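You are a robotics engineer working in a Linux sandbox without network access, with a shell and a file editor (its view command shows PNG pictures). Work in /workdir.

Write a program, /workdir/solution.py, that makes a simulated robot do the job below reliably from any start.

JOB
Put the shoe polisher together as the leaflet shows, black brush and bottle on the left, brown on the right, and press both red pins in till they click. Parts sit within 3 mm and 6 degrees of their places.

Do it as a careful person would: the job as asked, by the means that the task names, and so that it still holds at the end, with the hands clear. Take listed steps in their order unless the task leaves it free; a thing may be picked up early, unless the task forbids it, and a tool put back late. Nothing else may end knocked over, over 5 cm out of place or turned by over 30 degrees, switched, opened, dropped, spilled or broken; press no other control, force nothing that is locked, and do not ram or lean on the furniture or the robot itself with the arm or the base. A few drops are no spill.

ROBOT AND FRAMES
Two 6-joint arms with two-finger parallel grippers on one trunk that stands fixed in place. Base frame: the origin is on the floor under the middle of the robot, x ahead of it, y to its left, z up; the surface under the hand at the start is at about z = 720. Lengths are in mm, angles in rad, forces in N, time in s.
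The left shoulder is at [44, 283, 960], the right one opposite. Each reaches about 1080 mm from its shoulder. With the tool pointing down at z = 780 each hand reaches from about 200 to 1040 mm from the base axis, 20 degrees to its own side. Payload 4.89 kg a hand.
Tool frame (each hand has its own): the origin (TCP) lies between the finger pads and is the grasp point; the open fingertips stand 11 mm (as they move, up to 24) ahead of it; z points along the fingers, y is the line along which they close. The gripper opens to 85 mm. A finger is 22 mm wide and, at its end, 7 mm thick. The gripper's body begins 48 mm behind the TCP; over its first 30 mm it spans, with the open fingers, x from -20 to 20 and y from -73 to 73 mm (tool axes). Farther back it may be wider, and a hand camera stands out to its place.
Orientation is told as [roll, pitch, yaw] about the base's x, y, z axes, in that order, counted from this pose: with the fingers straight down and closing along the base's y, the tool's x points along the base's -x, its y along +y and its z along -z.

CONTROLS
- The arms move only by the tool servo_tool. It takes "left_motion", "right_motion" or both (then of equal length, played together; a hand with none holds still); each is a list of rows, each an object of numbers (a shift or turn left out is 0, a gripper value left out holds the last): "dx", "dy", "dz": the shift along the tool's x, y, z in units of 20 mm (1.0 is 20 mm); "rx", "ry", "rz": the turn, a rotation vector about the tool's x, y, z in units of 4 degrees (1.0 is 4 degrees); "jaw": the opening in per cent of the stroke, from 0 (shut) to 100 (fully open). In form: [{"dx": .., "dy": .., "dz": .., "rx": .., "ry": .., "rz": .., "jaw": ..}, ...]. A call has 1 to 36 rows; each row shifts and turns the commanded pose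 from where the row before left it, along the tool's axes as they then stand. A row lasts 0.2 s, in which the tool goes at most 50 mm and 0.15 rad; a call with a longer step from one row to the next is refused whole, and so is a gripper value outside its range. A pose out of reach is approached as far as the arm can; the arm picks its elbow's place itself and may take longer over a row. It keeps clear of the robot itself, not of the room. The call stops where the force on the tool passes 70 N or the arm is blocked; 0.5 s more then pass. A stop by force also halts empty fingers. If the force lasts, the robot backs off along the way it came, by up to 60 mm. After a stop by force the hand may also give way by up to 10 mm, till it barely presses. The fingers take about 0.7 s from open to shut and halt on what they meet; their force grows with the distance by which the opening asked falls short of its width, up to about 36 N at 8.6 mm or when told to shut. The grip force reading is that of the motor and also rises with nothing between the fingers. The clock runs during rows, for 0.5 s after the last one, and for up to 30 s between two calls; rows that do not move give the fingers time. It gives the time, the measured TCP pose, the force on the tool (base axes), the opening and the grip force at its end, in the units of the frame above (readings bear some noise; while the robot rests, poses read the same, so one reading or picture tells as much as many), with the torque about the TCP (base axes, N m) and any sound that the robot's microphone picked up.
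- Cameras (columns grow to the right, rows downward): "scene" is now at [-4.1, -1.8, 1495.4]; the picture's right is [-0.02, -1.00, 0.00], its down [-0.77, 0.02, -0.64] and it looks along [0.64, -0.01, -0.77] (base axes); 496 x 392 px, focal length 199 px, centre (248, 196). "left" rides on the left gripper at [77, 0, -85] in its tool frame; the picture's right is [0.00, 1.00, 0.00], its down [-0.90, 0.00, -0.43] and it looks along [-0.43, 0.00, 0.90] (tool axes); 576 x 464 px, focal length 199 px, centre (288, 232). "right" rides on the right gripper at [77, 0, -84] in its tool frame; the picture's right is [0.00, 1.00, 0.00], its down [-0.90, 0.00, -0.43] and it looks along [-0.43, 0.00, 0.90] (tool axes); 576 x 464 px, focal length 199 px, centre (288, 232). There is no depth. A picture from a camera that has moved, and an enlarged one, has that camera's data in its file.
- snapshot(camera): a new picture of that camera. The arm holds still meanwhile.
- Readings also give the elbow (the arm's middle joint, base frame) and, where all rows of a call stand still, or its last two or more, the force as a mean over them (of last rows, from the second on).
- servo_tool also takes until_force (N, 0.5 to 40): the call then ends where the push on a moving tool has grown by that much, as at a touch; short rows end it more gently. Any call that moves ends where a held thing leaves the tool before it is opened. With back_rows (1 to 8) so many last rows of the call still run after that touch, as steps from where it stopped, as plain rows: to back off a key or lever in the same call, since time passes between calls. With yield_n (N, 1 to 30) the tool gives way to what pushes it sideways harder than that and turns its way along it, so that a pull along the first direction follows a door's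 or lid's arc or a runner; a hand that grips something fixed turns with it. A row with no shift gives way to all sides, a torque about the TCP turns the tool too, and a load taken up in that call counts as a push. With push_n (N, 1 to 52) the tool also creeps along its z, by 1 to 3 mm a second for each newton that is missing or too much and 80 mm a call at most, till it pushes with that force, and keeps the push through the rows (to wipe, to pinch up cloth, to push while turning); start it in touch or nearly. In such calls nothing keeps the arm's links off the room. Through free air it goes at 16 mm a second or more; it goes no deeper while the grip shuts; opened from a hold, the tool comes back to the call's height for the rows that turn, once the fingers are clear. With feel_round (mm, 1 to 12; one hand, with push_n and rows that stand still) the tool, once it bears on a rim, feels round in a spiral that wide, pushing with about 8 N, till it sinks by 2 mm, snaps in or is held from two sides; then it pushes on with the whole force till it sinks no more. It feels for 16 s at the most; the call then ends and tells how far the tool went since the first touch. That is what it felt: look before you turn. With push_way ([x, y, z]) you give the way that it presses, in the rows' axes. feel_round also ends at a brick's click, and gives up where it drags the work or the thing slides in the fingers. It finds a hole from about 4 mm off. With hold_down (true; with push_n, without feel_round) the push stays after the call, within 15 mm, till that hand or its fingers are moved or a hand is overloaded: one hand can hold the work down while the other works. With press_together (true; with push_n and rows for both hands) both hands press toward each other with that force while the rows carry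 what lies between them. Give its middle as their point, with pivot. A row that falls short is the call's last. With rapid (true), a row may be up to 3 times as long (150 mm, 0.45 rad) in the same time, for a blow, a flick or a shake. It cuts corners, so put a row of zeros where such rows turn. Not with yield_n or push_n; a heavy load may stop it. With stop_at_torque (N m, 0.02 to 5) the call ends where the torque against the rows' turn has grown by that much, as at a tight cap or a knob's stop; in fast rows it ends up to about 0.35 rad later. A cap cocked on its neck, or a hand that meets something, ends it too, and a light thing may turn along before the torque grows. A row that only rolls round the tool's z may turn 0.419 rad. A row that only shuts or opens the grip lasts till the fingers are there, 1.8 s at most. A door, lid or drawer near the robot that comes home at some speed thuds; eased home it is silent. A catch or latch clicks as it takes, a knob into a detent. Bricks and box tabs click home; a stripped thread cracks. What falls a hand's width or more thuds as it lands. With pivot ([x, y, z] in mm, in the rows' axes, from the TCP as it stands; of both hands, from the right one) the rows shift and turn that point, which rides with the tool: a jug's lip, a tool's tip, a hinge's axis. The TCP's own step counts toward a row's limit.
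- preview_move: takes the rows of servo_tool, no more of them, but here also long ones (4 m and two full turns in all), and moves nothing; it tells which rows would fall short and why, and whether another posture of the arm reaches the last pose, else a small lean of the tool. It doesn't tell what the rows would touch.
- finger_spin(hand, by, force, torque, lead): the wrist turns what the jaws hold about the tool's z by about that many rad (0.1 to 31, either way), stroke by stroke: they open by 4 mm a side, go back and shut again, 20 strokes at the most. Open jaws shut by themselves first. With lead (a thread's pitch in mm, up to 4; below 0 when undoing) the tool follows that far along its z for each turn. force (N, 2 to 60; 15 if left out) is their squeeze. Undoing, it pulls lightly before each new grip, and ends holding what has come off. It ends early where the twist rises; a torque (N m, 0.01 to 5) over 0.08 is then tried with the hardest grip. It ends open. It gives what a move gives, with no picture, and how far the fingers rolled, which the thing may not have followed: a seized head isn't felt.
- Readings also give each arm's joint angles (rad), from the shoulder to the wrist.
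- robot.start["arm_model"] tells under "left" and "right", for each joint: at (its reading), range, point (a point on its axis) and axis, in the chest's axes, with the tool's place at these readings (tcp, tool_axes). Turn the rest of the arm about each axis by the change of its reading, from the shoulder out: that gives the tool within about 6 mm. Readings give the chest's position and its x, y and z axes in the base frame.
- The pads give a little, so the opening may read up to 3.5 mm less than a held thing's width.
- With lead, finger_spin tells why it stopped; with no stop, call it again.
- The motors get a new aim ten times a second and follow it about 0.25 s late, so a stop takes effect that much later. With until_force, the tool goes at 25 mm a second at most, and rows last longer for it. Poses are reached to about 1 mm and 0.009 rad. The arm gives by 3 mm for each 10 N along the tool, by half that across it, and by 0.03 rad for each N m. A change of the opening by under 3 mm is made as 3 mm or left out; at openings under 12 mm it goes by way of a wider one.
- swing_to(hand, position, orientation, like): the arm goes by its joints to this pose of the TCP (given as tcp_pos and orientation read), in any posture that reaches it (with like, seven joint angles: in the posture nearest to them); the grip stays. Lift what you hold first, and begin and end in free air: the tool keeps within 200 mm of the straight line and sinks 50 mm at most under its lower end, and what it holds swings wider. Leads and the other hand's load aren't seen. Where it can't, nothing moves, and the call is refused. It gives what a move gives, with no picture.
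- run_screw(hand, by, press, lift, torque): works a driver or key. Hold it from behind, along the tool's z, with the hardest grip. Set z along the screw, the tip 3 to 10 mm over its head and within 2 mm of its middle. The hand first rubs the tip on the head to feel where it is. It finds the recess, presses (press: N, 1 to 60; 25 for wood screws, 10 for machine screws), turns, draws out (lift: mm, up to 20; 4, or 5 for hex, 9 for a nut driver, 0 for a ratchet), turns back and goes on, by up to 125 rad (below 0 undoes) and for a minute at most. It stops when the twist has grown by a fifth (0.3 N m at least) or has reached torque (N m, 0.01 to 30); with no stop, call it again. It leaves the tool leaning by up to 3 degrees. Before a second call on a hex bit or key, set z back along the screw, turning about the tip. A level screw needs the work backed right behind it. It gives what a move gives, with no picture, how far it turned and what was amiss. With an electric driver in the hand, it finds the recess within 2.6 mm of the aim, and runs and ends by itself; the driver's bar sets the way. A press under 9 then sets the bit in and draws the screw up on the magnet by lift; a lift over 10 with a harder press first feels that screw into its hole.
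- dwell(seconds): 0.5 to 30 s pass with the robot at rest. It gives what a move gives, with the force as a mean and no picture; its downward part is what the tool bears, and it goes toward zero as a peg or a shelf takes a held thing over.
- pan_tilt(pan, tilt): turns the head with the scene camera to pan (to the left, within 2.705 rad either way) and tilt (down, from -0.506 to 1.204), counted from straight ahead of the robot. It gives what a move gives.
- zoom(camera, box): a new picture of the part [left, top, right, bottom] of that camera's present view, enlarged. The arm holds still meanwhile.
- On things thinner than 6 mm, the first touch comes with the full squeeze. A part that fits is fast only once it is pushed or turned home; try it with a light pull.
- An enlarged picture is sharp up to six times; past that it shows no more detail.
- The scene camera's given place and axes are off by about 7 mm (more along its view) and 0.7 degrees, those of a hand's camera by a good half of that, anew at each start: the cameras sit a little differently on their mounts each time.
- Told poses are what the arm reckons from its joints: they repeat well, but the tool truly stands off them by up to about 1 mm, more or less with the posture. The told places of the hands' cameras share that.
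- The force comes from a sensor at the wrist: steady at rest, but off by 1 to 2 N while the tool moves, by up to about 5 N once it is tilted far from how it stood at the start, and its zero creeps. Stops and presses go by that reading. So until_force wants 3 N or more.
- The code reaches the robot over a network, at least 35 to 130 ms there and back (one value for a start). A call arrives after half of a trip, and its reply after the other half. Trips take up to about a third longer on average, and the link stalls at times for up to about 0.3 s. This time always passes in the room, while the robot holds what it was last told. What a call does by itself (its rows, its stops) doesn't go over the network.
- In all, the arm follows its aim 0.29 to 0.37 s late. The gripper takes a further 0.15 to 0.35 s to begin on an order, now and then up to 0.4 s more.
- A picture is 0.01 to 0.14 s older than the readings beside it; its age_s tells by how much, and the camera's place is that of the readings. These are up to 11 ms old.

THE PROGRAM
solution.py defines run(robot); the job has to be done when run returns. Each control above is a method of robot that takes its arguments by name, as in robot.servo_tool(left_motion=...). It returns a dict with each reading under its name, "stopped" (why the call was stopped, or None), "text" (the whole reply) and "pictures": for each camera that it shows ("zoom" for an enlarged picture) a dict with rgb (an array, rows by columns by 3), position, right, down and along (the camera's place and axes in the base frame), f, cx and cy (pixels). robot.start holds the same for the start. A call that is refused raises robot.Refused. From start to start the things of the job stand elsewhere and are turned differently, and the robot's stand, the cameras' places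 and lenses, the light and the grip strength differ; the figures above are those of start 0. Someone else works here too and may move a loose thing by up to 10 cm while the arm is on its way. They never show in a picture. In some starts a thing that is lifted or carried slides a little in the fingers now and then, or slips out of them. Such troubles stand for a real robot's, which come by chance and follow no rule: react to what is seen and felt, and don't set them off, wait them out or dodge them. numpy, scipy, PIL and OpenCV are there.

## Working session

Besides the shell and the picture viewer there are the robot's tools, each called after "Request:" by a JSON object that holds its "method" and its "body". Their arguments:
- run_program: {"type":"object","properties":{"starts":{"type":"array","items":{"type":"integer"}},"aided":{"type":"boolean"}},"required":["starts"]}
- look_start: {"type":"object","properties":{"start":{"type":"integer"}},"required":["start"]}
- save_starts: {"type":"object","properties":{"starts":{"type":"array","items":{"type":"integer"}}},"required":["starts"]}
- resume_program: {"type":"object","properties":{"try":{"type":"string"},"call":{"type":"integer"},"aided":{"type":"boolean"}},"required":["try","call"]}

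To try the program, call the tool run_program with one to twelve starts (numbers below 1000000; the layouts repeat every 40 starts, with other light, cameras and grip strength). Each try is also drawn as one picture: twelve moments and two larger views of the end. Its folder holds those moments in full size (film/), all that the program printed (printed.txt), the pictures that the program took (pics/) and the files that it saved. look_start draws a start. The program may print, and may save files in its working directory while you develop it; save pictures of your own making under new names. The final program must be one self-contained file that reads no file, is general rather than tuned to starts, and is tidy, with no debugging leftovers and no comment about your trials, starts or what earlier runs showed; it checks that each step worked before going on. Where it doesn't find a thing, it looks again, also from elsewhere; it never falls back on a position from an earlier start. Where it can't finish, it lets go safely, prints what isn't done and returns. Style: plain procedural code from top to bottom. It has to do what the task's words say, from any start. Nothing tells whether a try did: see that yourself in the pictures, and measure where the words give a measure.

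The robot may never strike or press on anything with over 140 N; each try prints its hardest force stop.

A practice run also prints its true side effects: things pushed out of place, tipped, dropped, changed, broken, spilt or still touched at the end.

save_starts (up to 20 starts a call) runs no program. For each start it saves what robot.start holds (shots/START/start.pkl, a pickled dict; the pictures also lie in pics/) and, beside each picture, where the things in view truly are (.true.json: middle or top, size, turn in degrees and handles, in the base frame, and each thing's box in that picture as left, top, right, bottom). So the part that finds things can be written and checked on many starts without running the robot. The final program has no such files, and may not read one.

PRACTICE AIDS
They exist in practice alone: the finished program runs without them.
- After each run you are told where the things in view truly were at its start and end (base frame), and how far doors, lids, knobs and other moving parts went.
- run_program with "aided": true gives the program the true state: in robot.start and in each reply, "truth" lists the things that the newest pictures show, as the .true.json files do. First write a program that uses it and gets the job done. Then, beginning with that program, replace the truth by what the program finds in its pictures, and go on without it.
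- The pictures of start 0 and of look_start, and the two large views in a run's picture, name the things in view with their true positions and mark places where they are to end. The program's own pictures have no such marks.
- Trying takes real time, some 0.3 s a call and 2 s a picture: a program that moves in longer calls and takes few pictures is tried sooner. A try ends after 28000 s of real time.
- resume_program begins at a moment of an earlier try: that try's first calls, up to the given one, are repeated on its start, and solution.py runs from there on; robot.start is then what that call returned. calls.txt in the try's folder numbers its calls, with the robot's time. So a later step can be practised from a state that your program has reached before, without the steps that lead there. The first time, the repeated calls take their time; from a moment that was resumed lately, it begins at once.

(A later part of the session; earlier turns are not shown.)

```bash
cd /workdir && sed -n 520,1050p solution.py
```

```text
    """For each colour, how well every pixel fits it, from -1 to 1."""
    rgb = cv2.GaussianBlur(rgb, (0, 0), 0.8)
    red, green, blue = cv2.split(rgb * (MAT_COLOUR / mat_colour(camera, rgb)).astype(np.float32) + 6)
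    traits = np.log(red / green), np.log(blue / green), np.log((red + green + blue) / 360)
    return [np.clip(np.min([np.minimum(trait - low, high - trait) / softness for trait, (low, high), softness
                            in zip(traits, ranges, (0.04, 0.04, 0.2))], 0), -1, 1) for ranges in COLOURS.values()]


def optics(camera, picture, scale=1.0):
    """The camera of a picture."""
    axes = np.array([picture['right'], picture['down'], picture['along']]).T
    return {'camera': camera, 'told': frame(picture['position'], Rotation.from_matrix(axes).as_matrix()),
            'f': scale * picture['f'], 'centre': scale * vec(picture['cx'], picture['cy']) - 0.5,
            'limit': np.rint(scale * vec(*np.shape(picture['rgb'])[1::-1])) - 1}


def develop(camera, picture, scale=1.0):
    """Turns a picture into a view: its camera, its colours, its gradients and its edge strength by direction."""
    rgb = resized(np.asarray(picture['rgb'], np.float32), scale)
    soft = cv2.GaussianBlur(np.sqrt(rgb + 4), (0, 0), 1.0)
    slope = [cv2.Sobel(soft, -1, *order, ksize=1, scale=0.5) for order in ((1, 0), (0, 1))]
    xx, xy, yy = ((slope[a] * slope[b]).sum(2) for a, b in ((0, 0), (0, 1), (1, 1)))
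    across = [np.sqrt(np.maximum(c * c * xx + 2 * c * s * xy + s * s * yy, 0))
              for c, s in ((float(np.cos(a)), float(np.sin(a))) for a in np.arange(EDGE_BINS) * np.pi / EDGE_BINS)]
    edges = [np.clip((across[k] - 2 * across[k - EDGE_BINS // 2] - 0.1) / 0.4, 0, 1) for k in range(EDGE_BINS)]
    return {**optics(camera, picture, scale), 'slope': [(SLOPE_UNIT * layer).astype(np.int16) for layer in slope],
            'edges': per_cent(edges), 'colours': per_cent(likeness(camera, rgb)), 'screens': []}


def viewpoint(view):
    return inv(state['base'][view['camera']]) @ view['told'] @ state['mount'][view['camera']]


def project(view, points):
    """Pixels of points that are given in the camera's frame."""
    return view['centre'] + view['f'] * points[..., :2] / np.maximum(points[..., 2:], 1)


def in_picture(view, pixels, margin=3):
    return ((pixels > margin) & (pixels < view['limit'] - margin)).all(-1)


def lookup(maps, layer, pixels):
    columns, rows = (np.clip(np.rint(pixels[..., k]), 0, maps.shape[2 - k] - 1).astype(int) for k in (0, 1))
    return maps[layer, rows, columns].astype(np.float32)


def blurred(maps, sigma):
    return np.array([cv2.GaussianBlur(layer.astype(np.float32), (0, 0), sigma) for layer in maps])


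def showing(edges, eyes):
    """Edges that show from an eye: outlines, and sharp creases between two faces that are seen."""
    first, second = (eyes @ edges[:, k].T > (edges[:, k] * edges[:, 0]).sum(1) for k in (2, 3))
    smooth = abs((edges[:, 2] * edges[:, 3]).sum(-1) - 0.9) < 0.095
    return (first != second) | (first & second & ~smooth)


def edge_normals(points, tangents):
    """Directions across edges in the picture, from points and tangents in the camera's frame."""
    along = tangents[..., :2] * points[..., 2:] - points[..., :2] * tangents[..., 2:]
    return unit(along[..., ::-1] * (-1, 1))


def edge_bins(normals):
    return np.rint(np.arctan2(normals[..., 1], normals[..., 0]) * EDGE_BINS / np.pi).astype(int) % EDGE_BINS


def visible_edges(form, pose, view, others):
    """The edges of a shape at a pose that nothing hides in this view."""
    camera = viewpoint(view)
    eye = camera[:3, 3]
    edges = form['edges'][showing(form['edges'], apply(inv(pose), eye))]
    points = apply(pose, edges[:, 0])
    seen = apply(inv(camera), points)
    free = in_picture(view, project(view, seen)) & (seen[:, 2] > 25)
    screens = join([solids(form['blocks'], pose)] + others + view['screens'])
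    free[free] = ~hidden(screens, points[free], eye)
    return edges[free]


# ---------------------------------------------------------------- fitting shapes to edges

def best_shift(view, pixels, normals, span):
    """The shift in the picture, up to span pixels, that lays an outline on the most edges."""
    step = max(1.0, span / 24)
    steps = np.arange(-span, span + 0.1, step)
    shifts = np.stack(np.meshgrid(steps, steps), -1).reshape(-1, 2)
    hits = lookup(blurred(view['edges'], 1.2 * step), edge_bins(normals), pixels + shifts[:, None]).mean(1)
    return shifts[np.argmax(hits * (1 - 0.15 * ((shifts / span) ** 2).sum(1)))]


def nearest_edges(view, pixels, normals, reach):
    """For each point, how far along its normal the likeliest edge lies, and whether there is one."""
    spread = np.linspace(-1, 1, 25)
    probes = (pixels[:, None] + (reach[:, None] * spread)[..., None] * normals[:, None]).astype(np.float32)
    dx, dy = (cv2.remap(layer, probes[..., 0], probes[..., 1], cv2.INTER_CUBIC) / SLOPE_UNIT for layer in view['slope'])
    nx, ny = normals[:, 0, None, None], normals[:, 1, None, None]
    across, along = np.linalg.norm(dx * nx + dy * ny, axis=2), np.linalg.norm(dy * nx - dx * ny, axis=2)
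    before, here, after = across[:, :-2], across[:, 1:-1], across[:, 2:]
    peaks = (here > before) & (here >= after) & (here > 0.13) & (here > 1.5 * along[:, 1:-1])
    pick = np.arange(len(pixels)), (peaks * np.minimum(here, 0.8) * np.exp(-1.2 * spread[1:-1] ** 2)).argmax(1)
    fraction = 0.5 * (before - after)[pick] / np.minimum((before - 2 * here + after)[pick], -1e-6)
    return reach * (spread[1:-1][pick[1]] + np.clip(fraction, -1, 1) / 12), peaks[pick]


def nudge(values):
    return frame(values[:3], exp(np.radians(values[3:6])))


def fit(form, pose, views, doubt, others=(), span=0.0, reaches=(3, 2, 1.2, 0.8), basis=np.eye(4), mount_doubt=None):
    """Moves a shape till its edges lie on those in the views.

    doubt tells how far the pose may be off, in mm and degrees about the basis (a frame of the shape).
    With span, each view is first searched that many mm around. With mount_doubt the camera's seat is
    fitted as well. Returns the pose, the share of edge points that found their edge, and the seat's change.
    """
    doubt = np.maximum(np.r_[doubt, mount_doubt or ()], 1e-3)
    values, support = np.zeros(len(doubt)), 0.0
    cameras = [inv(viewpoint(view)) for view in views]

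    def moved(x):
        return pose @ basis @ nudge(x) @ inv(basis), nudge(x[6:]) if mount_doubt else np.eye(4)

    def misses(x):
        placed, seat = moved(x)
        return np.concatenate([((project(view, apply(inv(seat) @ camera @ placed, points)) - targets) * weights).sum(1)
                               for view, camera, points, targets, weights in matches])

    for stage, reach in enumerate(reaches):
        placed, seat = moved(values)
        matches, total = [], 0
        for view, camera in zip(views, cameras):
            edges = visible_edges(form, placed, view, list(others))
            if len(edges) < 6:
                continue
            into = inv(seat) @ camera @ placed
            seen = apply(into, edges[:, 0])
            pixels, normals = project(view, seen), edge_normals(seen, edges[:, 1] @ into[:3, :3].T)
            scale = view['f'] / seen[:, 2]
            if span and stage == 0:
                pixels = pixels + best_shift(view, pixels, normals, span * np.median(scale))
            offsets, found = nearest_edges(view, pixels, normals, np.maximum(reach * scale, 2.0))
            weights = normals / np.maximum(0.3 * reach * scale, 0.5)[:, None]
            targets = pixels + offsets[:, None] * normals
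            matches.append((view, camera, edges[found, 0], targets[found], weights[found]))
            total += len(edges)
        if total == 0:
            return pose, 0.0, np.eye(4)
        for _ in range(2):
            miss = misses(values)
            slopes = np.stack([(misses(values + 1e-3 * step) - miss) / 1e-3 for step in np.eye(len(values))], 1)
            change = np.zeros(len(values))
            for repeat in range(8):
                trust = 0.25 / (1 + (miss + slopes @ change) ** 2) if repeat else np.full(len(miss), 0.1)
                change = -np.linalg.solve(slopes.T @ (slopes * trust[:, None]) + np.diag(doubt ** -2),
                                          slopes.T @ (trust * miss) + values / doubt ** 2)
            values = values + change
        support = np.sum(abs(misses(values)) < 2) / total
    placed, seat = moved(values)
    return placed, support, seat


# ---------------------------------------------------------------- searching

def over(piece, points):
    return (abs(points[..., :2] - piece['pose'][:2, 3]) < piece['half'][:2]).all(-1)


def ground(points):
    """The height of what lies under points: the polisher's plate, the mat or the table."""
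    return np.where(over(PLATE, points), 12.0, np.where(over(MAT, points), 0.0, -9.0))


def sharpness(view, point):
    """Pixels for each mm at a point, or 0 where the view doesn't hold it."""
    camera = viewpoint(view)
    seen = apply(inv(camera), point)
    covered = view['screens'] and hidden(join(view['screens']), point[None], camera[:3, 3])[0]
    return view['f'] / seen[2] if seen[2] > 25 and in_picture(view, project(view, seen)) and not covered else 0.0


def open_pixels(view, others):
    """Where in a view no known thing is; what is flat doesn't count."""
    mask = np.ones(view['edges'].shape[1:], np.uint8)
    into = inv(viewpoint(view))
    for group in others + view['screens']:
        for corners in group['corners'][group['corners'][..., 2].max(1) > 15]:
            seen = apply(into, corners)
            if (seen[:, 2] > 8).sum() > 2:
                pixels = np.clip(project(view, seen[seen[:, 2] > 8]), -8000, 8000)
                cv2.fillConvexPoly(mask, cv2.convexHull(np.rint(pixels).astype(np.int32)), 0)
    return mask.astype(np.float32)


def evidence(form, view, others, spot):
    """A view's colours and edges round a spot, without the known things, at two scales that suit the shape."""
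    into = inv(viewpoint(view))
    seen = apply(into, spot)
    size = form['size'] * view['f'] / max(seen[2], 60)
    low, high = (np.clip(project(view, seen) + sign * 3 * size, 0, view['limit'] - 8).astype(int) for sign in (-1, 1))
    window = np.s_[low[1]:high[1] + 8, low[0]:high[0] + 8]
    mask, shrink = open_pixels(view, others)[window] / 100, min(1.0, 45 / size)
    colours, edges = (np.array([resized(layer[window] * mask, shrink) for layer in layers])
                      for layers in (view['colours'], view['edges']))
    scales = []
    for sigma in (max(0.09 * size * shrink, 1.3), max(0.03 * size * shrink, 0.8)):
        lines = blurred(edges, sigma)
        lines = np.clip((lines - 0.6 * lines.mean(0)) * (1 + sigma), 0, 1)
        scales.append([np.pad(maps, ((0, 0), (1, 1), (1, 1))) for maps in (blurred(colours, sigma), lines)])
    centre = (view['centre'] - low + 0.5) * shrink + 0.5
    return {'into': into, 'f': view['f'] * shrink, 'centre': centre, 'scales': scales}


def rate(form, poses, clues, scale):
    """How well a shape at each of many poses explains the colours and edges."""
    skin, edges = form['few skin'], form['few edges']
    total = np.zeros(len(poses))
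    for clue in clues:
        colours, lines = clue['scales'][scale]
        placed = (clue['into'] @ poses).astype(np.float32)
        axes, origins = placed[:, :3, :3].transpose(0, 2, 1), placed[:, None, :3, 3]
        eyes = -(origins @ placed[:, :3, :3])
        facing = np.maximum((unit(eyes[:, 0]) @ skin[:, 3:6].T), 0) * skin[:, 6]
        shades = lookup(colours, skin[:, 7].astype(int), project(clue, skin[:, :3] @ axes + origins))
        total += (facing * shades).sum(1) / (0.5 * facing.sum(1) + skin[:, 6].sum() / 8)
        which, edge = np.nonzero(showing(edges, eyes[:, 0]))
        seen, tangents = ((edges[:, k] @ axes)[which, edge] for k in (0, 1))
        seen += origins[which, 0]
        hits = lookup(lines, edge_bins(edge_normals(seen, tangents)), project(clue, seen))
        total += 2 * np.bincount(which, hits, len(poses)) / np.maximum(np.bincount(which, None, len(poses)), 1)
    return total / len(clues)


def jostle(poses, mm, degrees, rng):
    """Copies of poses, each shifted and turned at random; mm and degrees are the spreads along x, y, z."""
    moved = poses.copy()
    moved[:, :3, 3] += rng.normal(0, 1, (len(poses), 3)) * mm
    moved[:, :3, :3] = exp(np.radians(rng.normal(0, 1, (len(poses), 3)) * degrees)) @ poses[:, :3, :3]
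    return moved


def best_poses(form, spot, clues, rng):
    """The poses near a spot that explain the views best: many tries, of which the better ones are refined."""
    size, count, leans = form['size'], 900, form['kind'] == 'guard'
    floor = 0.0 if form['kind'] == 'polisher' else ground(spot)
    tries = []
    for rest in form['rests']:
        poses = np.tile(shifted(rest, vec(*spot[:2], floor)), (count, 1, 1))
        poses[:, :3, :3] = exp(np.radians(form['sway']) * rng.uniform(-1, 1, (count, 1)) * Z) @ rest[:3, :3]
        poses = jostle(poses, vec(0.25, 0.25, 0) * size, 0, rng)
        if leans:
            poses[::2] = jostle(poses[::2], 0, vec(18, 18, 0), rng)
            poses[::2, 2, 3] = floor - (poses[::2, 2, :3] @ form['hull'].T).min(1)
        tries.append(poses[np.argsort(-rate(form, poses, clues, 0))[:40 // len(form['rests'])]])
    poses = np.vstack(tries)
    for stage, spread in enumerate((1, 1, 0.7, 0.7, 0.5, 0.5, 0.35, 0.25, 0.2, 0.12, 0.08)):
        free = leans or stage > 5 and form['kind'] in ('ring', 'pin')
        brood = jostle(np.repeat(poses, 24, 0), spread * size * vec(0.12, 0.12, 0.08 * free),
                       spread * vec(7 * free, 7 * free, min(12, form['sway'] / 6)), rng).reshape(-1, 24, 4, 4)
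        brood[:, 0] = poses
        scores = rate(form, brood.reshape(-1, 4, 4), clues, int(stage > 5)).reshape(-1, 24)
        order = np.argsort(-scores.max(1))[:max(int(0.75 * len(poses)), 4)]
        poses = brood[order, scores[order].argmax(1)]
    return poses[:2]


def colour_marks(form, pose, views, others):
    """The share of a shape's visible skin that has its colour, and of the space just round it that hasn't."""
    skin = form['few skin']
    points, normals = apply(pose, skin[:, :3]), skin[:, 3:6] @ pose[:3, :3].T
    screens = others + cradle(form, pose) + [solids([TABLE])]
    neighbours = [group for group in others if group['size'].max() < SHAPES['leaflet']['size'] - 20]
    inside, outside, witnesses = np.full(2, 1e-6), vec(0.24, 0.3), 0
    for view in views:
        camera = viewpoint(view)
        weights = np.maximum((unit(camera[:3, 3] - points) * normals).sum(1), 0) * skin[:, 6]
        seen = apply(inv(camera), points)
        pixels = project(view, seen)
        free = in_picture(view, pixels) & (seen[:, 2] > 25) & (weights > 0)
        free[free] = ~hidden(join(screens + view['screens']), points[free], camera[:3, 3])
        shades = (lookup(view['colours'], skin[free, 7].astype(int), pixels[free]) + 100) / 200
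        inside += weights[free] @ shades, weights[free].sum()
        if weights[free].sum() > 0.25 * weights.sum():
            witnesses += 1
            contour = cv2.convexHull(project(view, apply(inv(camera) @ pose, form['hull'])).astype(np.float32))[:, 0]
            contour = np.linspace(contour, np.roll(contour, 1, 0), 4, endpoint=False)
            lengths = np.linalg.norm(contour[1] - contour[0], axis=1) / np.ptp(contour[0], axis=0).max()
            spokes = contour - pixels.mean(0)
            halo = contour + 0.15 * spokes + 2 * unit(spokes)
            weights = lengths * in_picture(view, halo) * lookup(open_pixels(view, neighbours)[None], 0, halo)
            unlike = (100 - lookup(view['colours'], form['blocks'][0]['colour'], halo)) / 200
            outside += (weights * unlike).sum(), weights.sum()
    return (inside[0] / inside[1], outside[0] / outside[1]) if witnesses >= min(2, len(views)) else (0.0, 0.0)


def settle(form, pose, views, others, doubt, span=0.0, basis=np.eye(4), wide=False):
    """Fits a shape from a rough pose, if wide from a very rough one; returns the pose and a mark from 0 to 1."""
    screens, reach = others + cradle(form, pose), np.clip(form['size'] / 12, 2, 4)
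    if wide:
        reaches = form['size'] / vec(5, 5, 7, 7, 10, 14)
        pose = fit(form, pose, views, 3 * np.asarray(doubt), screens, span, reaches, basis)[0]
    reaches = (reach, reach, 0.7 * reach, 1.2, 0.9)
    pose, support, _ = fit(form, pose, views, doubt, screens, 0 if wide else span, reaches, basis)
    inside, outside = colour_marks(form, pose, views, others)
    return pose, float(np.sqrt(support * inside * outside))


def best_fit(fits, lead=0.0):
    """The fit with the best mark; the first one has a lead."""
    best = max(fits, key=lambda pair: pair[1])
    return best if best[1] > fits[0][1] + lead else fits[0]


def colour_votes(form, views, others, spots):
    """For a grid of spots, how much more the views show the shape's colours there than round about."""
    votes, maps = np.zeros(spots.shape[:2]), []
    for view in views:
        mask = open_pixels(view, others)
        sigma = 0.2 * form['size'] * view['f'] / max(np.linalg.norm(viewpoint(view)[:3, 3] - spots, axis=2).min(), 150)
        shades = [(mask * view['colours'][piece['colour']] / 100 + mask) / 2
                  for piece in form['blocks'][:form['telltale']]]
        maps.append(blurred([mask] + shades, np.clip(sigma, 1, 14)).astype(np.float16))
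    for rest in form['rests'][:2]:
        points = spots + (ground(spots) + rest[2, 3])[..., None] * Z
        sums = np.zeros((1 + form['telltale'], *votes.shape))
        for view, layers in zip(views, maps):
            seen = apply(inv(viewpoint(view)), points)
            pixels = project(view, seen)
            in_view = in_picture(view, pixels) & (seen[..., 2] > 25)
            sums += [lookup(layers, k, pixels) * in_view for k in range(len(layers))]
        votes = np.maximum(votes, form['telltale'] * sums[1:].min(0) / (sums[0] + 0.7))
    return votes - 0.8 * cv2.GaussianBlur(votes, (0, 0), 6)


def seek(form, views, others, low, high, count=1):
    """Looks for things of one shape between two corners on the table; returns (pose, mark), the best first."""
    rng = np.random.default_rng(len(views))
    step = max(form['size'] / 4, 4.0)
    spots = np.stack(np.meshgrid(np.arange(low[0], high[0], step), np.arange(low[1], high[1], step), 0.0), -1)[:, :, 0]
    untried = np.ones(spots.shape[:2], bool)
    found, masked = [], list(others)
    votes = colour_votes(form, views, masked, spots)
    for _ in range(2 * count + 5):
        peak = np.unravel_index((votes * untried).argmax(), votes.shape)
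        if votes[peak] * untried[peak] < 0.07 or sum(mark > SURE for _, mark in found) >= count:
            break
        untried &= np.linalg.norm(spots - spots[peak], axis=2) > form['size']
        spot = spots[peak] + form['rests'][0][:3, 3]
        near = sorted((view for view in views if sharpness(view, spot)), key=lambda view: -sharpness(view, spot))[:4]
        if not near:
            continue
        clues, pose, mark = [evidence(form, view, masked, spot) for view in near], None, -1.0
        for again in range(4):
            tries = best_poses(form, pose[:3, 3] if again % 2 else spot, clues, rng)
            pose, mark = best_fit([(pose, mark)] + [settle(form, start, near, masked, (4, 4, 4, 6, 6, 6), wide=wide)
                                                    for start in tries for wide in (False, True)])
            if not (0.2 < mark < 0.9 if form['kind'] == 'guard' else 0.35 < mark < 0.6 and not again):
                break
        points = apply(pose, form['few skin'][:, :3])
        clash = masked and (distance(join(masked), points) < 0.5).mean() > 0.25
        grounded = -14 < points[:, 2].min() < 30 or form['kind'] == 'polisher' and abs(pose[2, 3]) < 50
        if mark > form['least'] and grounded and not clash:
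            found.append((pose, mark))
            masked.append(solids(form['blocks'], pose))
            votes = colour_votes(form, views, masked, spots)
    return sorted(found, key=lambda pair: -pair[1])[:count]


# ---------------------------------------------------------------- what is on the table

# In the order of search: what is found is masked out of the pictures for the smaller things after it.
KIT = {'leaflet': 2, 'guard': 2, 'buff': 2, 'black brush': 1, 'brown brush': 1, 'black bottle': 1,
       'brown bottle': 1, 'bowl': 1, 'nail brush': 1, 'spacer': 2, 'pin': 2, 'flange': 4, 'post': 2, 'stand': 2}
PARTS = [name for name in KIT if SHAPES[name]['kind'] != 'fixture']
WORK_AREA = vec(-225, -580), vec(260, 560)
MAT_AREA = vec(-180, -440), vec(165, 440)
SIDE_AREAS = [(vec(-225, -700), vec(260, -480)), (vec(-225, 480), vec(260, 700))]
BACK_AREA = vec(230, -560), vec(450, 400)
AREAS = {'leaflet': [BACK_AREA], 'guard': [WORK_AREA], 'pin': [WORK_AREA], 'bowl': SIDE_AREAS,
         'nail brush': SIDE_AREAS, 'post': [MAT_AREA], 'stand': [MAT_AREA]}

# Where a hand's camera looks from (for the left hand): its place, the tool's yaw, and its lean about x and y.
OUTLOOKS = (((0, 440, 330), -90, -15, 0), ((-30, 300, 350), 0, 0, 0), ((-240, 170, 270), 0, 0, -18),
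            ((50, 110, 310), 0, 0, -20), ((-20, 70, 280), 90, 15, 0), ((20, 150, 260), -150, 0, 0))


def new_thing(name, pose):
    """Notes a thing. 'fitted' will be the number of its step, 'mark' how well the head's camera last saw it."""
    thing = {'name': name, 'form': SHAPES[name], 'pose': pose, 'fitted': 0, 'mark': 0.0, 'tried': []}
    state['things'].append(thing)
    if not any(np.linalg.norm(group['centre'][0, :2] - pose[:2, 3]) < 15 for group in state['cradles']):
        state['cradles'] += cradle(thing['form'], pose)
    return thing


def forget(thing):
    state['things'] = without(state['things'], thing)
    state['lost at'] = thing['pose'][:3, 3] * (1, 1, 0)


def loose(*names):
    return [thing for thing in state['things'] if thing['name'] in names and not thing['fitted']]


def known(*left_out):
    """The solids of all things but those named."""
    return [solids(thing['form']['blocks'], thing['pose']) for thing in without(state['things'], *left_out)]


def obstacles(*left_out):
    return join(known(*left_out) + state['cradles'] + [solids([MAT, TABLE])])


def look(camera, point=None, radius=0.0, scale=1.0):
    """A picture enlarged round a point, or of all that lies ahead of the fingers."""
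    lens = state['lens'][camera]
    size = lens['limit'] + 1
    middle, half = size * (0.5, 0.38), size * 0.38
    if point is not None:
        eye = viewpoint(lens) if camera == 'scene' else tool(camera) @ state['seat'][camera] @ state['mount'][camera]
        seen = apply(inv(eye), point)
        depth = max(seen[2], 30)
        half = size * np.clip(radius * lens['f'] * np.linalg.norm(seen) / depth ** 2 / size[1], 1 / 12, 0.499)
        middle = project(lens, seen)
    middle = np.clip(middle, half, size - half)
    reply = state['robot'].zoom(camera=camera, box=[float(edge) for edge in (*(middle - half), *(middle + half))])
    picture = next(iter(reply['pictures'].values()))
    if point is None or camera == 'scene':
        learn_mat(camera, picture)
    view = develop(camera, picture, scale)
    view['screens'] = [solids(gripper_shape(gap(hand)), tool(hand)) if hand == camera else arm_solids(hand)
                       for hand in HANDS]
    return view


def rebase(camera, change):
    """Moves the job's frame as one camera's arm reckons it."""
    state['base'][camera] = state['base'][camera] @ change
    if camera in HANDS:
        state['aim'][camera] = inv(change) @ state['aim'][camera]


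def park(hand):
    spot = inv(state['base'][hand]) @ frame((400, SIDE[hand] * 600, 1100), DOWN)
    if np.linalg.norm(state['aim'][hand] - spot) > 10:
        travel(hand, spot)


def use(hand):
    park(other_hand(hand))


def first_views():
    """One view after the other of the whole table: from the head, turned several ways, and then from high hands."""
    for pan, tilt in ((0.0, 0.85), (0.3, 0.8), (-0.3, 0.8), (0.0, 0.95)):
        state['robot'].pan_tilt(pan=pan, tilt=tilt)
        state['lens']['scene'] = optics('scene', state['robot'].snapshot(camera='scene')['pictures']['scene'])
        yield look('scene', np.zeros(3), 480)
    for hand in HANDS:
        yield from tour(hand, [((-150, 80, 470), 0, 0, -10)])


def find_polisher():
    """Finds the polisher and makes its frame the frame of the job."""
    for hand in HANDS:
        park(hand)
    for view in first_views():
        for pose, _ in seek(SHAPES['polisher'], [view], [], (-330, -400), (330, 400)):
            level = frame((*pose[:2, 3], 0), swing(X, unit(pose[:3, 0] * (1, 1, 0))))
            for camera in state['base']:
                rebase(camera, level)
            new_thing('polisher', np.eye(4))
            return True
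    return False


def mask_own_hand(hand, views):
    """Notes anew where the open hand is in its own views, once the job's frame has moved."""
    for view in views:
        pose = inv(state['base'][hand]) @ view['told'] @ inv(state['seat'][hand])
        view['screens'] = [solids(gripper_shape(85), pose)]


def calibrate(hand, views, height_doubt):
    """Fits the polisher's place and the seat of a hand's camera to views from several sides."""
    for span, reaches in ((35, (3,)), (8, (2.5, 2)), (0, (1.5, 1, 0.7, 0.5))):
        pose, support, seat = fit(SHAPES['polisher'], np.eye(4), views, (20, 20, height_doubt, 0.3, 0.3, 3), span=span,
                                  reaches=reaches, mount_doubt=(4, 4, 4, 0.6, 0.6, 0.6))
        rebase(hand, pose)
        mask_own_hand(hand, views)
        state['mount'][hand] = state['mount'][hand] @ seat
    return support > 0.5


def feel_height(hand):
    """Corrects the polisher's height, which pictures tell least well, by a light touch on its top."""
    touch, error = frame((-36, 0, WELL[2] + fingertip(0) - PAD_GIVE), DOWN), np.inf
    if travel(hand, shifted(touch, 25 * Z), opening=0) and move(hand, shifted(touch, -14 * Z), step=2.5, until_force=5):
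        play(hand, [state['aim'][hand]] * 4, push_n=4)
        error = tool(hand)[2, 3] - touch[2, 3]
    move(hand, shifted(state['aim'][hand], 70 * Z))
    if abs(error) < 10:
        rebase(hand, frame(error * Z))
    return abs(error) < 10


def head_views():
    """Enlarged views of the whole table from the head, with both arms out of the way."""
    for hand in HANDS:
        park(hand)
    return [look('scene', vec(0, across, 20), 200) for across in (0, 330, -350)]


def calibrate_head(views):
    state['base']['scene'] = state['base']['left'].copy()
    mat_edge = block(MAT['pose'][:3, 3] * (1, 1, 0), MAT['half'] * (1, 1, 0))
    landmarks = shape(SHAPES['polisher']['blocks'] + [mat_edge], 14)
    for span, reaches in ((35, (5,)), (0, (5, 3, 2, 1.5))):
        seat = fit(landmarks, np.eye(4), views, np.zeros(6), span=span, reaches=reaches,
                   mount_doubt=(7, 7, 10, 0.8, 0.8, 0.8))[2]
        state['mount']['scene'] = state['mount']['scene'] @ seat


def tour(hand, outlooks, close_ups=None):
    """Takes a wide view from each outlook, and close-ups of the polisher if a list for them is given."""
    use(hand)
    side, views = SIDE[hand], []
    for place, yaw, roll, pitch in outlooks:
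        axes = turn(X, side * roll) @ turn(Y, pitch) @ turn(Z, side * yaw) @ DOWN
        pose = frame(vec(*place) * (1, side, 1) - axes @ state['seat'][hand][:3, 3], axes)
```

```bash
cd /workdir && sed -n 1050,1600p solution.py
```

```text
        pose = frame(vec(*place) * (1, side, 1) - axes @ state['seat'][hand][:3, 3], axes)
        if posture(hand, pose) and travel(hand, pose, opening=85):
            views.append(look(hand))
            if close_ups is not None:
                close_ups.append(look(hand, vec(0, side * 60, 70), 115))
    return views


def missing(name):
    return KIT[name] - sum(thing['name'] == name for thing in state['things'])


def add_missing(names, views, refuted=()):
    """Searches the views for those of the named things that aren't all known; returns the new ones."""
    behind_mat, found = [solids([block((270, 0, 8), (100, 600, 8))])], []
    for name in names:
        for low, high in AREAS.get(name, [MAT_AREA, WORK_AREA]):
            others = known() + [solids(thing['form']['blocks'], thing['pose']) for thing in refuted]
            others += behind_mat * (name == 'stand')
            for pose, _ in seek(SHAPES[name], views, others, low, high, missing(name)) if missing(name) else ():
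                in_cradle = state['cradles'] and distance(join(state['cradles']), pose[None, :3, 3])[0] < 15
                if name in PARTS or not in_cradle:
                    found.append(new_thing(name, pose))
    return found


def calibration_tour(hand):
    """Calibrates a hand's camera, if need be on a second round; returns the wide views, or none if it failed."""
    close_ups = []
    for outlooks in (OUTLOOKS, [(vec(*place) + (-40, -30, 30), *rest) for place, *rest in OUTLOOKS]):
        views = tour(hand, outlooks, close_ups)
        if calibrate(hand, close_ups, 8):
            if feel_height(hand):
                calibrate(hand, close_ups, 0.05)
            mask_own_hand(hand, views)
            return views
    return []


def survey():
    """Calibrates the cameras on the polisher and finds the kit."""
    views = []
    for hand in HANDS:
        more = calibration_tour(hand)
        if not more:
            return False
        views += more
    from_head = head_views() + [look('scene', vec(250, -80, 60), 480)]
    calibrate_head(from_head)
    add_missing(KIT, views + from_head)
    for thing in list(state['things']):
        if thing['name'] in ('post', 'stand') and missing(thing['name']):
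            new_thing(thing['name'], shifted(thing['pose'], -2 * thing['pose'][1, 3] * Y))
    return True


def close_look(hand, thing):
    """An enlarged view of a thing; a coarse one of a brush, in which the bristles merge into one outline."""
    scale = 0.25 if 'brush' in thing['name'] else 1.0
    return look(hand, thing['pose'][:3, 3], 1.25 * thing['form']['size'] + 18, scale)


def eyes_of(views):
    return [viewpoint(view)[:3, 3] for view in views]


def go_to_see(hand, points, eyes, left_out=(), reach=250, face=0 * Z):
    """Takes a hand to where its camera sees most of the points, from another side than the given eyes.

    It would rather not look edge-on at a surface with the normal `face`.
    """
    spot, now, arm = points.mean(0), tool(hand), arm_solids(other_hand(hand))
    screens, around = join(known(*left_out) + [arm]), join([obstacles(), arm])
    choices = []
    for farther, bearing, dip in product((0, 100), range(0, 360, 30), (12, 25, 42, 65)):
        sight, axes = turn(Z, bearing) @ turn(Y, dip) @ X, turn(Z, bearing) @ turn(Y, dip - 60) @ DOWN
        eye = spot - (reach + farther) * sight
        pose = frame(eye - axes @ state['seat'][hand][:3, 3], axes)
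        if posture(hand, pose):
            angles = [degrees_between(sight, other - spot) for other in eyes]
            gain = min([60] + angles + [180 - angle for angle in angles]) / 100 + 0.6 * min(abs(face @ sight), 0.7)
            effort = np.linalg.norm(pose[:3, 3] - now[:3, 3]) / 4000 + np.linalg.norm(axes - now[:3, :3]) / 30
            loss = hidden(screens, points, eye).mean() + farther / 800 + 0.1 * (dip < 20)
            choices.append((loss - gain + effort, pose))
    for _, pose in sorted(choices, key=lambda choice: choice[0]):
        if room(hand, [pose], 85, around, 45) > 40 and route(hand, pose, 85)[0] > -3:
            return travel(hand, pose, opening=85)
    return False


def peek(hand, thing, eyes, face=0 * Z):
    """One more close view of a thing, as a list; a pin's thin shank counts as much as its head."""
    points = apply(thing['pose'], thing['form']['few edges'][:, 0])
    if thing['name'] == 'pin':
        points = np.vstack([points, apply(thing['pose'], np.linspace(-12 * Z, -34 * Z, len(points)))])
    if thing['form']['kind'] == 'ring' and not thing['fitted']:
        face = thing['pose'][:3, 2]
    return [close_look(hand, thing)] if go_to_see(hand, points, eyes, [thing], face=face) else []


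def nearer_hand(point):
    return 'left' if apply(state['base']['left'], point)[1] > 0 else 'right'


def look_round(spot):
    """Wide views of a spot on the table from three sides."""
    hand, views = nearer_hand(spot), []
    use(hand)
    points = np.array([spot + (x, y, 20) for x in range(-90, 91, 30) for y in range(-90, 91, 30)])
    for _ in range(3):
        if go_to_see(hand, points, eyes_of(views), reach=300):
            views.append(look(hand, spot, 190))
    return views


def search(level):
    """Looks for the missing parts: round the place where one was lost, or else all over the table.

    What it finds has to stand a close look.
    """
    if level == 0 and 'lost at' in state:
        views = look_round(state['lost at'])
    else:
        offset = np.random.default_rng(int(state['reply']['time_s'])).uniform(-45, 45, 3) * (1, 1, 0)
        views = [view for hand in HANDS
                 for view in tour(hand, [(offset + place, *rest) for place, *rest in OUTLOOKS[:5]])]
    views, refuted = views + head_views(), []
    for _ in range(3):
        false = [thing for thing in add_missing(PARTS, views, refuted) if not still_there(thing, 0.35)]
        if not false:
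            break
        state['things'] = without(state['things'], *false)
        refuted += false


def confirm(thing, views, least=FAIR):
    """Updates a thing's pose from close views; tells whether it is there."""
    if not views:
        return False
    form, others = thing['form'], known(thing)
    pose, mark = settle(form, thing['pose'], views, others, (3, 3, 3, 5, 5, 5))
    if mark < SURE + 0.1 * (form['kind'] == 'guard'):
        rivals = [settle(form, thing['pose'], views, others, (5, 5, 4, 6, 6, 6), span, wide=wide)
                  for span, wide in ((10, False), (0, True))]
        if not thing['fitted']:
            spot = thing['pose'][:2, 3]
            rivals += seek(form, views, others, spot - 0.6 * form['size'], spot + 0.6 * form['size'])
        pose, mark = best_fit([(pose, mark)] + rivals, form['lead'] * (mark > least))
    if mark > least and cradle(form, pose) and degrees_between(pose[:3, 2], pose[:3, 2] * (1, 1, 0)) < 7:
        level = swing(pose[:3, 2], unit(pose[:3, 2] * (1, 1, 0))) @ pose[:3, :3]
        pose = frame((*pose[:2, 3], ground(pose[:3, 3]) + 0.97 * form['radius']), level)
        pose = settle(form, pose, views, others, (3, 3, 0.15, 1, 1, 4), basis=frame(axes=level.T))[0]
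    if mark > least:
        thing.update(pose=pose, mark=0.0)
        doubles = [other for other in loose(thing['name']) if close(other['pose'], pose, 6, np.inf)]
        state['things'] = without(state['things'], *without(doubles, thing))
    return mark > least


def still_there(thing, least=FAIR):
    """Measures a thing anew from two or three sides; tells whether it is there."""
    hand = nearer_hand(thing['pose'][:3, 3])
    use(hand)
    views = peek(hand, thing, [])
    views += peek(hand, thing, eyes_of(views))
    return confirm(thing, views, least) or confirm(thing, views + peek(hand, thing, eyes_of(views)), least)


def look_again(thing):
    if not still_there(thing):
        forget(thing)


def keep_watch():
    """Checks from the head that all that can move is where it was, and looks again at what is not."""
    views, changed = head_views(), []
    for thing in state['things']:
        if thing['name'] in PARTS and (not thing['fitted'] or thing['form']['kind'] in ('bottle', 'guard')):
            view = min(views, key=lambda view: np.linalg.norm(
                project(view, apply(inv(viewpoint(view)), thing['pose'][:3, 3])) - view['limit'] / 2))
            mark = settle(thing['form'], thing['pose'], [view], known(thing), np.ones(6))[1]
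            changed += [thing] * (mark < 0.75 * thing['mark'] - 0.05)
            thing['mark'] = mark
    for thing in changed:
        look_again(thing)


# ---------------------------------------------------------------- planning

MOST_LEAN = 62
STAND_OFF = 55.0
CRUISE = 100.0
TABLE_FRONT = -225.0


def pinch(point, closing, pointing, width, across, deep, cost):
    """A grip whose point of contact lies `across` from the pads' middle and `deep` behind the fingertips."""
    axes = np.c_[np.cross(closing, pointing), closing, pointing]
    pose = frame(point - axes @ vec(across, 0, fingertip(width) - deep), axes)
    return {'pose': pose, 'entry': pose, 'point': point, 'width': width, 'cost': cost}


def askew(grip, axis, degrees):
    """A grip that is entered a little aslant; the part squares itself as the fingers shut."""
    about = frame(grip['point'], grip['pose'][:3, :3])
    return dict(grip, entry=about @ frame(axes=turn(axis, degrees)) @ inv(about) @ grip['pose'],
                cost=grip['cost'] + 1 + 0.1 * abs(degrees))


def pinches(point, closing, pointing, width, leans, offsets, depths, cost=0.0):
    """Grips that lean about the closing direction; central and deep ones cost least."""
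    return [pinch(point, sign * closing, turn(closing, lean) @ pointing, width, across, deep,
                  cost + 0.04 * abs(across) + 0.08 * (max(depths) - deep))
            for sign in (1, -1) for lean in leans for across in offsets for deep in depths]


@lru_cache(maxsize=None)
def grips(name):
    form, centre = SHAPES[name], np.zeros(3)
    if form['kind'] == 'ring' and form['radius'] > 30:
        found = pinches(centre, Z, X, form['thickness'], (0,), (0,), (-16, -21, -26))
        chord = vec(np.sqrt(form['radius'] ** 2 - 40.3 ** 2), 0, 18.5 - form['thickness'] / 2)
        found += [pinch(chord, Y, turn(Y, lean) @ -Z, 80, 11, 0, 4.0) for lean in (35, 45)]
    elif form['kind'] == 'ring':
        width = 1.94 * form['radius']
        offsets = (0, 5, -5, 8, -8, 9.5, -9.5, 11, -11)
        found = pinches(centre, Y, X, width, (0, 7, -7, 14, -14, 25, -25), offsets, (3, 5, 8))
        found += pinches(centre, Y, X, width, (45, -45), (0, 7, -7, 9, -9), (2, 4, 6), 0.5)
        found += pinches(centre, Y, X, width, (90, -90), (0,), (2.5, 6), 0.5)
    elif form['kind'] == 'pin':
        found = pinches(centre, Y, -Z, 14, (35, 45, 55), (5, -5, 7, -7, 8.5, -8.5), (2.5, 3.3, 4, 5))
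        found += pinches(centre, Y, -Z, 14, (0, 90), (0, 7, -7), (3, 5), 0.3)
        found += pinches(-4 * Z, Y, -Z, 14, (125, 135), (0, 3, -3), (2, 3), 0.3)
        found += pinches(-10 * Z, Z, X, 36, (0,), (0, 4, -4, 7, -7), (3, 4.5), 1.0)
    elif form['kind'] == 'bottle':
        found = pinches(6 * Z, Y, -Z, 33.5, (0, 20, 35, 50), (0,), (3, 10))
        found += pinches(29 * Z, Y, -Z, 20, (0, 25, 45), (0,), (6,), 1.0)
    else:
        handle, tongue = form['blocks'][-1]['pose'][:3, 3], form['blocks'][-2]['pose'][:3, 3]
        found = pinches(handle, Y, -Z, 36, range(-30, 91, 10), (0, 4, -4, 7, -7, 9, -9), (2, 3.5, 5.5))
        found += pinches(handle, X, -Z, 14, (0, 45, -45), (0,), (-2, 5.5), 0.6)
        found += pinches(tongue, Y, -X, 60, range(-20, 71, 10), (0, 4, -4, 8, -8), (0, 2, 4), 1.0)
        coarse = pinches(handle, Y, -Z, 36, range(-30, 91, 15), (0, 6, -6), (4,))
        coarse += pinches(tongue, Y, -X, 60, range(-20, 71, 15), (0, 6, -6), (3,), 1.0)
        found += [askew(grip, axis, sign * degrees) for grip in coarse for sign in (1, -1)
                  for axis, degrees in ((X, 8), (X, 16), (Z, 14))]
    body = solids(form['blocks'])
    return [grip for grip in found if clearance(body, hand_cloud(wider(grip, 6)), grip['pose'], 2) > 0.8]


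def wider(grip, extra):
    return min(grip['width'] + extra, 85)


@lru_cache(maxsize=None)
def hand_cloud(opening):
    """Points on the hand's surface in the tool frame, closer together on the fingers."""
    points = []
    for piece in gripper_shape(opening):
        spacing = 4 if piece['half'][1] < 4 else 9 if piece['pose'][2, 3] > -70 else 16
        points += [solids([piece])['corners'][0], apply(piece['pose'], block_skin(piece, spacing)[:, :3]),
                   apply(piece['pose'], block_edges(piece, spacing)[:, 0])]
    return cloud(np.unique(np.vstack(points).round(2), axis=0))


def room(hand, poses, opening, group, within=8.0):
    """The least distance of hand and arm from a group of solids; -99 where a pose is out of reach."""
    least = within
    for pose in poses:
        arm = posture(hand, pose)
        if not arm:
            return -99.0
        least = min(clearance(group, hand_cloud(opening), pose, least), distance(group, arm['joints']).min() - 58)
        if least < -1:
            break
    return least


def load_room(form, poses, group, within=8.0):
    return min(clearance(group, form['cloud'], pose, within) for pose in poses)


def backed(pose, length):
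    return shifted(pose, -length * pose[:3, 2])


def twins(form, pose):
    """The poses in which a shape looks the same."""
    if form['kind'] == 'guard':
        return [pose]
    flips = (0, 180) if form['kind'] == 'ring' else (0,)
    level = pose[:3, :3]
    if abs(pose[2, 2]) < 0.9:
        level = level @ exp(Z * np.arctan2(-pose[2, 1], -pose[2, 0]))
    return np.array([frame(pose[:3, 3], level @ turn(X, flip) @ turn(Z, spin))
                     for flip in flips for spin in range(0, 360, 15)])


def stances(places, hold, like=None):
    """(cost, the part's pose, the tool's pose) for each way to hold a part so, the most upright first."""
    tools = np.asarray(places) @ hold
    leans = np.degrees(np.arccos(np.clip(-tools[:, 2, 2], -1, 1)))
    camera_inward = tools[:, 0, 0] - tools[:, 1, 0] * np.sign(tools[:, 1, 3])
    costs = (leans / 50) ** 2 + 2 * tools[:, 2, 1] ** 2 + 0.05 * camera_inward
    if like is not None:
        costs += 0.5 * np.linalg.norm(tools[:, :3, :3] - like[:3, :3], axis=(1, 2))
    return [(costs[k], places[k], tools[k]) for k in np.argsort(costs) if leans[k] < MOST_LEAN]


def tightness(space):
    return np.inf if space < -1 else 4 * max(0.7 - space, 0) + 0.3 * max(2.5 - space, 0) + 0.04 * (8 - space)


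def cheapest(options, judge):
    """The best of options that come sorted by a lower bound of their cost."""
    best = {'cost': np.inf}
    for bound, *option in options:
        if bound + 0.25 >= best['cost']:
            break
        result = judge(*option)
        if result and bound + result['cost'] < best['cost']:
            best = dict(result, cost=bound + result['cost'])
    return best if best['cost'] < np.inf else None


def plan_pick(hand, thing, grip, options, around):
    """Where to take a thing with this grip, and how wide to open for it."""
    everything = join([around, solids(thing['form']['blocks'], thing['pose'])])

    def judge(place, pose):
        closed = room(hand, [pose], grip['width'], around)
        if closed < -1 or not posture(hand, shifted(pose, 30 * Z)):
            return None
        way_in = [backed(pose, length) for length in (0, 7, 16, 30, STAND_OFF)]
        space, opening = max((room(hand, way_in, wider(grip, extra), everything) + 0.02 * extra, wider(grip, extra))
                             for extra in ((16, 8) if grip['entry'] is grip['pose'] else (24, 16)))
        failures = sum(was == hand and np.linalg.norm(tried[:3, 3] - pose[:3, 3]) < 12 and
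                       np.linalg.norm(tried[:3, :3] - pose[:3, :3]) < 0.4 for was, tried in thing['tried'])
        cost = tightness(min(closed, space - 0.3)) + 2.5 * failures
        return {'cost': cost, 'from': place, 'pick': pose, 'opening': opening}

    return cheapest(options, judge)


def plan_put(hand, form, goal, grip, options, around):
    """How to bring a part home with this grip and get the fingers away again."""
    everything = join([around, solids(form['blocks'], goal['pose'])])

    def judge(place, pose):
        way_in = [shifted(pose, -goal['way'] * length) for length in np.linspace(0, goal['travel'], 5)]
        closed = room(hand, way_in, grip['width'], around)
        if closed < -1 or not posture(hand, shifted(way_in[-1], 25 * Z)):
            return None
        way_out = [backed(pose, length) for length in (0, 7, 16, 30, STAND_OFF)]
        space, opening = max((room(hand, way_out, wider(grip, extra), everything) + 0.02 * extra, wider(grip, extra))
                             for extra in (12, 7, 4.5))
        return {'cost': tightness(min(closed, space + 1)), 'to': place, 'put': pose, 'release': opening}

    return cheapest(options, judge)


def lift_way(thing, *left_out):
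    """A direction in which a thing comes free of the others, or None."""
    group = join(known(thing, *left_out))
    upright = thing['form']['kind'] != 'ring' and thing['pose'][2, 2] > 0.97
    if upright and load_room(thing['form'], [thing['pose']], group) < -2:
        return Z
    for way in [Z] + [unit(Z + slant * turn(Z, angle) @ X) for slant in (0.6, 2) for angle in range(0, 360, 45)]:
        if load_room(thing['form'], [shifted(thing['pose'], way * length) for length in (8, 16, 30, 45)], group) > 0.5:
            return way
        if thing['form']['kind'] == 'ring' and cradle(thing['form'], thing['pose']):
            return None
    return None


def blocked(thing, goal, left_out=()):
    """The loose things that lie in the way of a part as it goes home."""
    way_in = [shifted(goal['pose'], -goal['way'] * length) for length in np.linspace(0, goal['travel'], 5)]
    return [other for other in without(loose(*PARTS), thing, *left_out)
            if load_room(thing['form'], way_in, solids(other['form']['blocks'], other['pose'])) < 3]


def plan(thing, goal, left_out=(), hands=HANDS, like=None):
    """The best hand and grip for taking a thing to its goal, or None.

    Without a goal only the pick is planned. A pick near the pose `like` is preferred.
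    """
    form, lift = thing['form'], lift_way(thing, *left_out)
    if lift is None or goal and blocked(thing, goal, left_out):
        return None
    around, sources = obstacles(thing, *left_out), twins(form, thing['pose'])
    end = goal['pose'] if goal else thing['pose']
    targets, options = twins(form, end), []
    for grip in grips(thing['name']):
        picks = stances(sources, grip['entry'], like)
        puts = picks and (stances(targets, grip['pose']) if goal else [(0.0,)])
        for hand in hands if puts else ():
            across = max(-SIDE[hand] * (thing['pose'][1, 3] + end[1, 3]), 0) / 300
            options.append((grip['cost'] + across + picks[0][0] + puts[0][0], hand, grip, picks, puts))

    def judge(hand, grip, picks, puts):
        pick = plan_pick(hand, thing, grip, picks, around)
        put = pick and (plan_put(hand, form, goal, grip, puts, around) if goal else {'cost': 0.0})
        return put and {**pick, **put, 'hand': hand, 'grip': grip, 'lift': lift, 'goal': goal,
                        'cost': pick['cost'] - picks[0][0] + put['cost'] - puts[0][0]}

    return cheapest(sorted(options, key=lambda option: option[0]), judge)


def route(hand, end, opening, load=None):
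    """Way points to a pose that keep the hand and its load off everything, after how much room they lack.

    A load also keeps away from the table's front edge, and is carried lower than an empty hand.
    """
    start, group = state['aim'][hand], join([obstacles(*[load[0]] if load else []), arm_solids(other_hand(hand))])
    home = apply(inv(state['base'][hand]), SHOULDER * (1, SIDE[hand], 1))

    def space(pose):
        least = room(hand, [pose], opening, group, 22)
        if not load:
            return least
        inland = (pose @ load[1])[0, 3] - TABLE_FRONT
        return min(least, load_room(load[0]['form'], [pose @ load[1]], group, 22), max(inland / 5, 10))

    def lowest(pose):
        points = hand_cloud(opening)['bunches'].reshape(-1, 3)
        return apply(pose, np.vstack([points, apply(load[1], load[0]['form']['hull'])]) if load else points)[:, 2].min()

    ends = [(pose[:3, 3], max(space(pose), 0)) for pose in (start, end)]
    far = apart(start, end) > 130
    rises = [max(CRUISE * (0.6 if load else 1) - lowest(pose), 0) * far for pose in (start, end)]
    ways = [(height, pull) for pull in (0, 70, 140) for height in (0, 40, 80, 130, 190)]
    best = (-np.inf, [end])
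    for height, pull in ways if max(rises) else [(None, 0)] + ways:
        points = [end]
        if height is not None:
            level = min(start[2, 3] + rises[0], end[2, 3] + rises[1]) + height
            points = [shifted(pose, max(level - pose[2, 3], rise) * Z + pull * unit((home - pose[:3, 3]) * (1, 1, 0)))
                      for pose, rise in zip((start, end), rises)] + points
        worst = 0.0
        for first, second in zip([start] + points, points):
            for pose in between(hand, first, second, 16):
                wanted = min([20.0] + [near - 1 + 0.1 * max(np.linalg.norm(pose[:3, 3] - spot) - 40, 0) +
                                       0.4 * np.linalg.norm(pose[:2, 3] - spot[:2]) for spot, near in ends])
                worst = min(worst, space(pose) - wanted)
                if worst <= best[0]:
                    break
        if worst > best[0]:
            best = (worst, points)
        if worst > -0.5:
            break
    return best


def travel(hand, end, opening=None, load=None):
    """Goes to a pose by a free way; tells whether it got there."""
    widest = round(max(gap(hand), opening or 0))
    stopped = move(hand, *route(hand, end, widest, load)[1], opening=opening, rest=2)
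    if not stopped and close(end, tool(hand), 15, 0.1) and not close(end, tool(hand), 2.5, 0.02):
        stopped = move(hand, end, rest=1)
    return not stopped and close(end, tool(hand), 4, 0.04)


# ---------------------------------------------------------------- handling one part

def goal_at(pose, way, depth, push=10.0, **facts):
    """A place for a part: it goes there along `way`, the last `depth` mm of it inside or onto its seat."""
    return {'pose': pose, 'way': way, 'depth': depth, 'travel': depth + 16, 'push': push, 'final': pose, **facts}


def misplacement(thing, goal, pose):
    """How far a part falls short of a pose and how far aside it is, at its foot unless it is a ring, and its turn."""
    hull = thing['form']['hull']
    foot = hull[hull[:, 2] < hull[:, 2].min() + 0.5].mean(0) * (thing['form']['kind'] != 'ring')
    miss = apply(pose, foot) - apply(thing['pose'], foot)
    short = miss @ goal['way']
    angle = degrees_between(thing['pose'][:3, 2], pose[:3, 2])
    if thing['name'] == 'guard':
        angle = np.degrees(np.linalg.norm(log(thing['pose'][:3, :3].T @ pose[:3, :3])))
    return short, np.linalg.norm(miss - short * goal['way']), angle


def stands_home(thing, goal):
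    """Whether a pin, a bottle or a guard is seen upright and all the way down in its hole."""
    short, aside, angle = misplacement(thing, goal, goal['final'])
    return short < 3.2 and aside < 4.5 and angle < 8


def side_view(hand, thing, pose, opening):
    """Goes to a place beside and behind a tool pose and looks at a thing from there."""
    around = obstacles()
    places = [shifted(backed(pose, back), pose[:3, 1] * aside + Z * rise)
              for back, rise in ((45, 0), (25, 45), (70, -15)) for aside in (65, -65, 40, -40)]
    for place in sorted(places, key=lambda place: -room(hand, [place], round(gap(hand)), around, 20))[:2]:
        if posture(hand, place) and travel(hand, place, opening):
            return [close_look(hand, thing)]
    return peek(hand, thing, [])


def approach(thing, job):
    """Goes over a thing and measures it from close by. Returns the plan as it then is, or None."""
    hand = job['hand']
    use(hand)
    views = side_view(hand, thing, backed(job['pick'], STAND_OFF), job['opening'])
    for _ in range(3):
        above = backed(job['pick'], STAND_OFF)
        if not travel(hand, above, job['opening']):
            thing['tried'].append((hand, job['pick']))
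            return None
        views = views[-1:] + [close_look(hand, thing)]
        if not confirm(thing, views, max(FAIR - 0.08 * state['misses'], 0.3)):
            state['misses'] += 1
            forget(thing)
            return None
        job = plan(thing, job['goal'], hands=[hand], like=above)
        if not job:
            return None
        if close(above, backed(job['pick'], STAND_OFF), 25, 0.3):
            return job
    return None


def take(thing, job):
    """Grips a thing and lifts it; notes in the plan how it sits in the hand, and tells whether it does."""
    hand, pick, grip = job['hand'], job['pick'], job['grip']
    thing['tried'].append((hand, pick))
    move(hand, backed(pick, 35), opening=job['opening'], rest=3 * (abs(gap(hand) - job['opening']) > 3))
    stopped = move(hand, backed(pick, 8), step=6, until_force=6) or move(hand, pick, step=2.5, until_force=6)
    if np.linalg.norm(tool(hand)[:3, 3] - pick[:3, 3]) < 3 or not stopped:
        set_jaw(hand, 0)
        if abs(gap(hand) - grip['width'] + 0.5) < 3.2 + 2 * (grip['entry'] is not grip['pose']):
            shift = (inv(tool(hand)) @ job['from'] - inv(grip['entry']))[:3, 3]
            job['held'] = shifted(inv(grip['pose']), shift * (1, 0, 1))
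            snagged = move(hand, shifted(state['aim'][hand], 30 * job['lift']), step=5, until_force=20)
            if not snagged and holding(job):
                thing['tried'].pop()
                state['misses'] = 0
                return True
            if gap(hand) > 2:
                move(hand, pick, step=4, until_force=6)
        if gap(hand) > 2:
            set_jaw(hand, max(job['opening'], round(gap(hand)) + 6))
    move(hand, backed(state['aim'][hand], STAND_OFF))
    return False


def holding(job):
    return abs(gap(job['hand']) - job['grip']['width'] + 0.5) < 3.2


def anchor(view):
```

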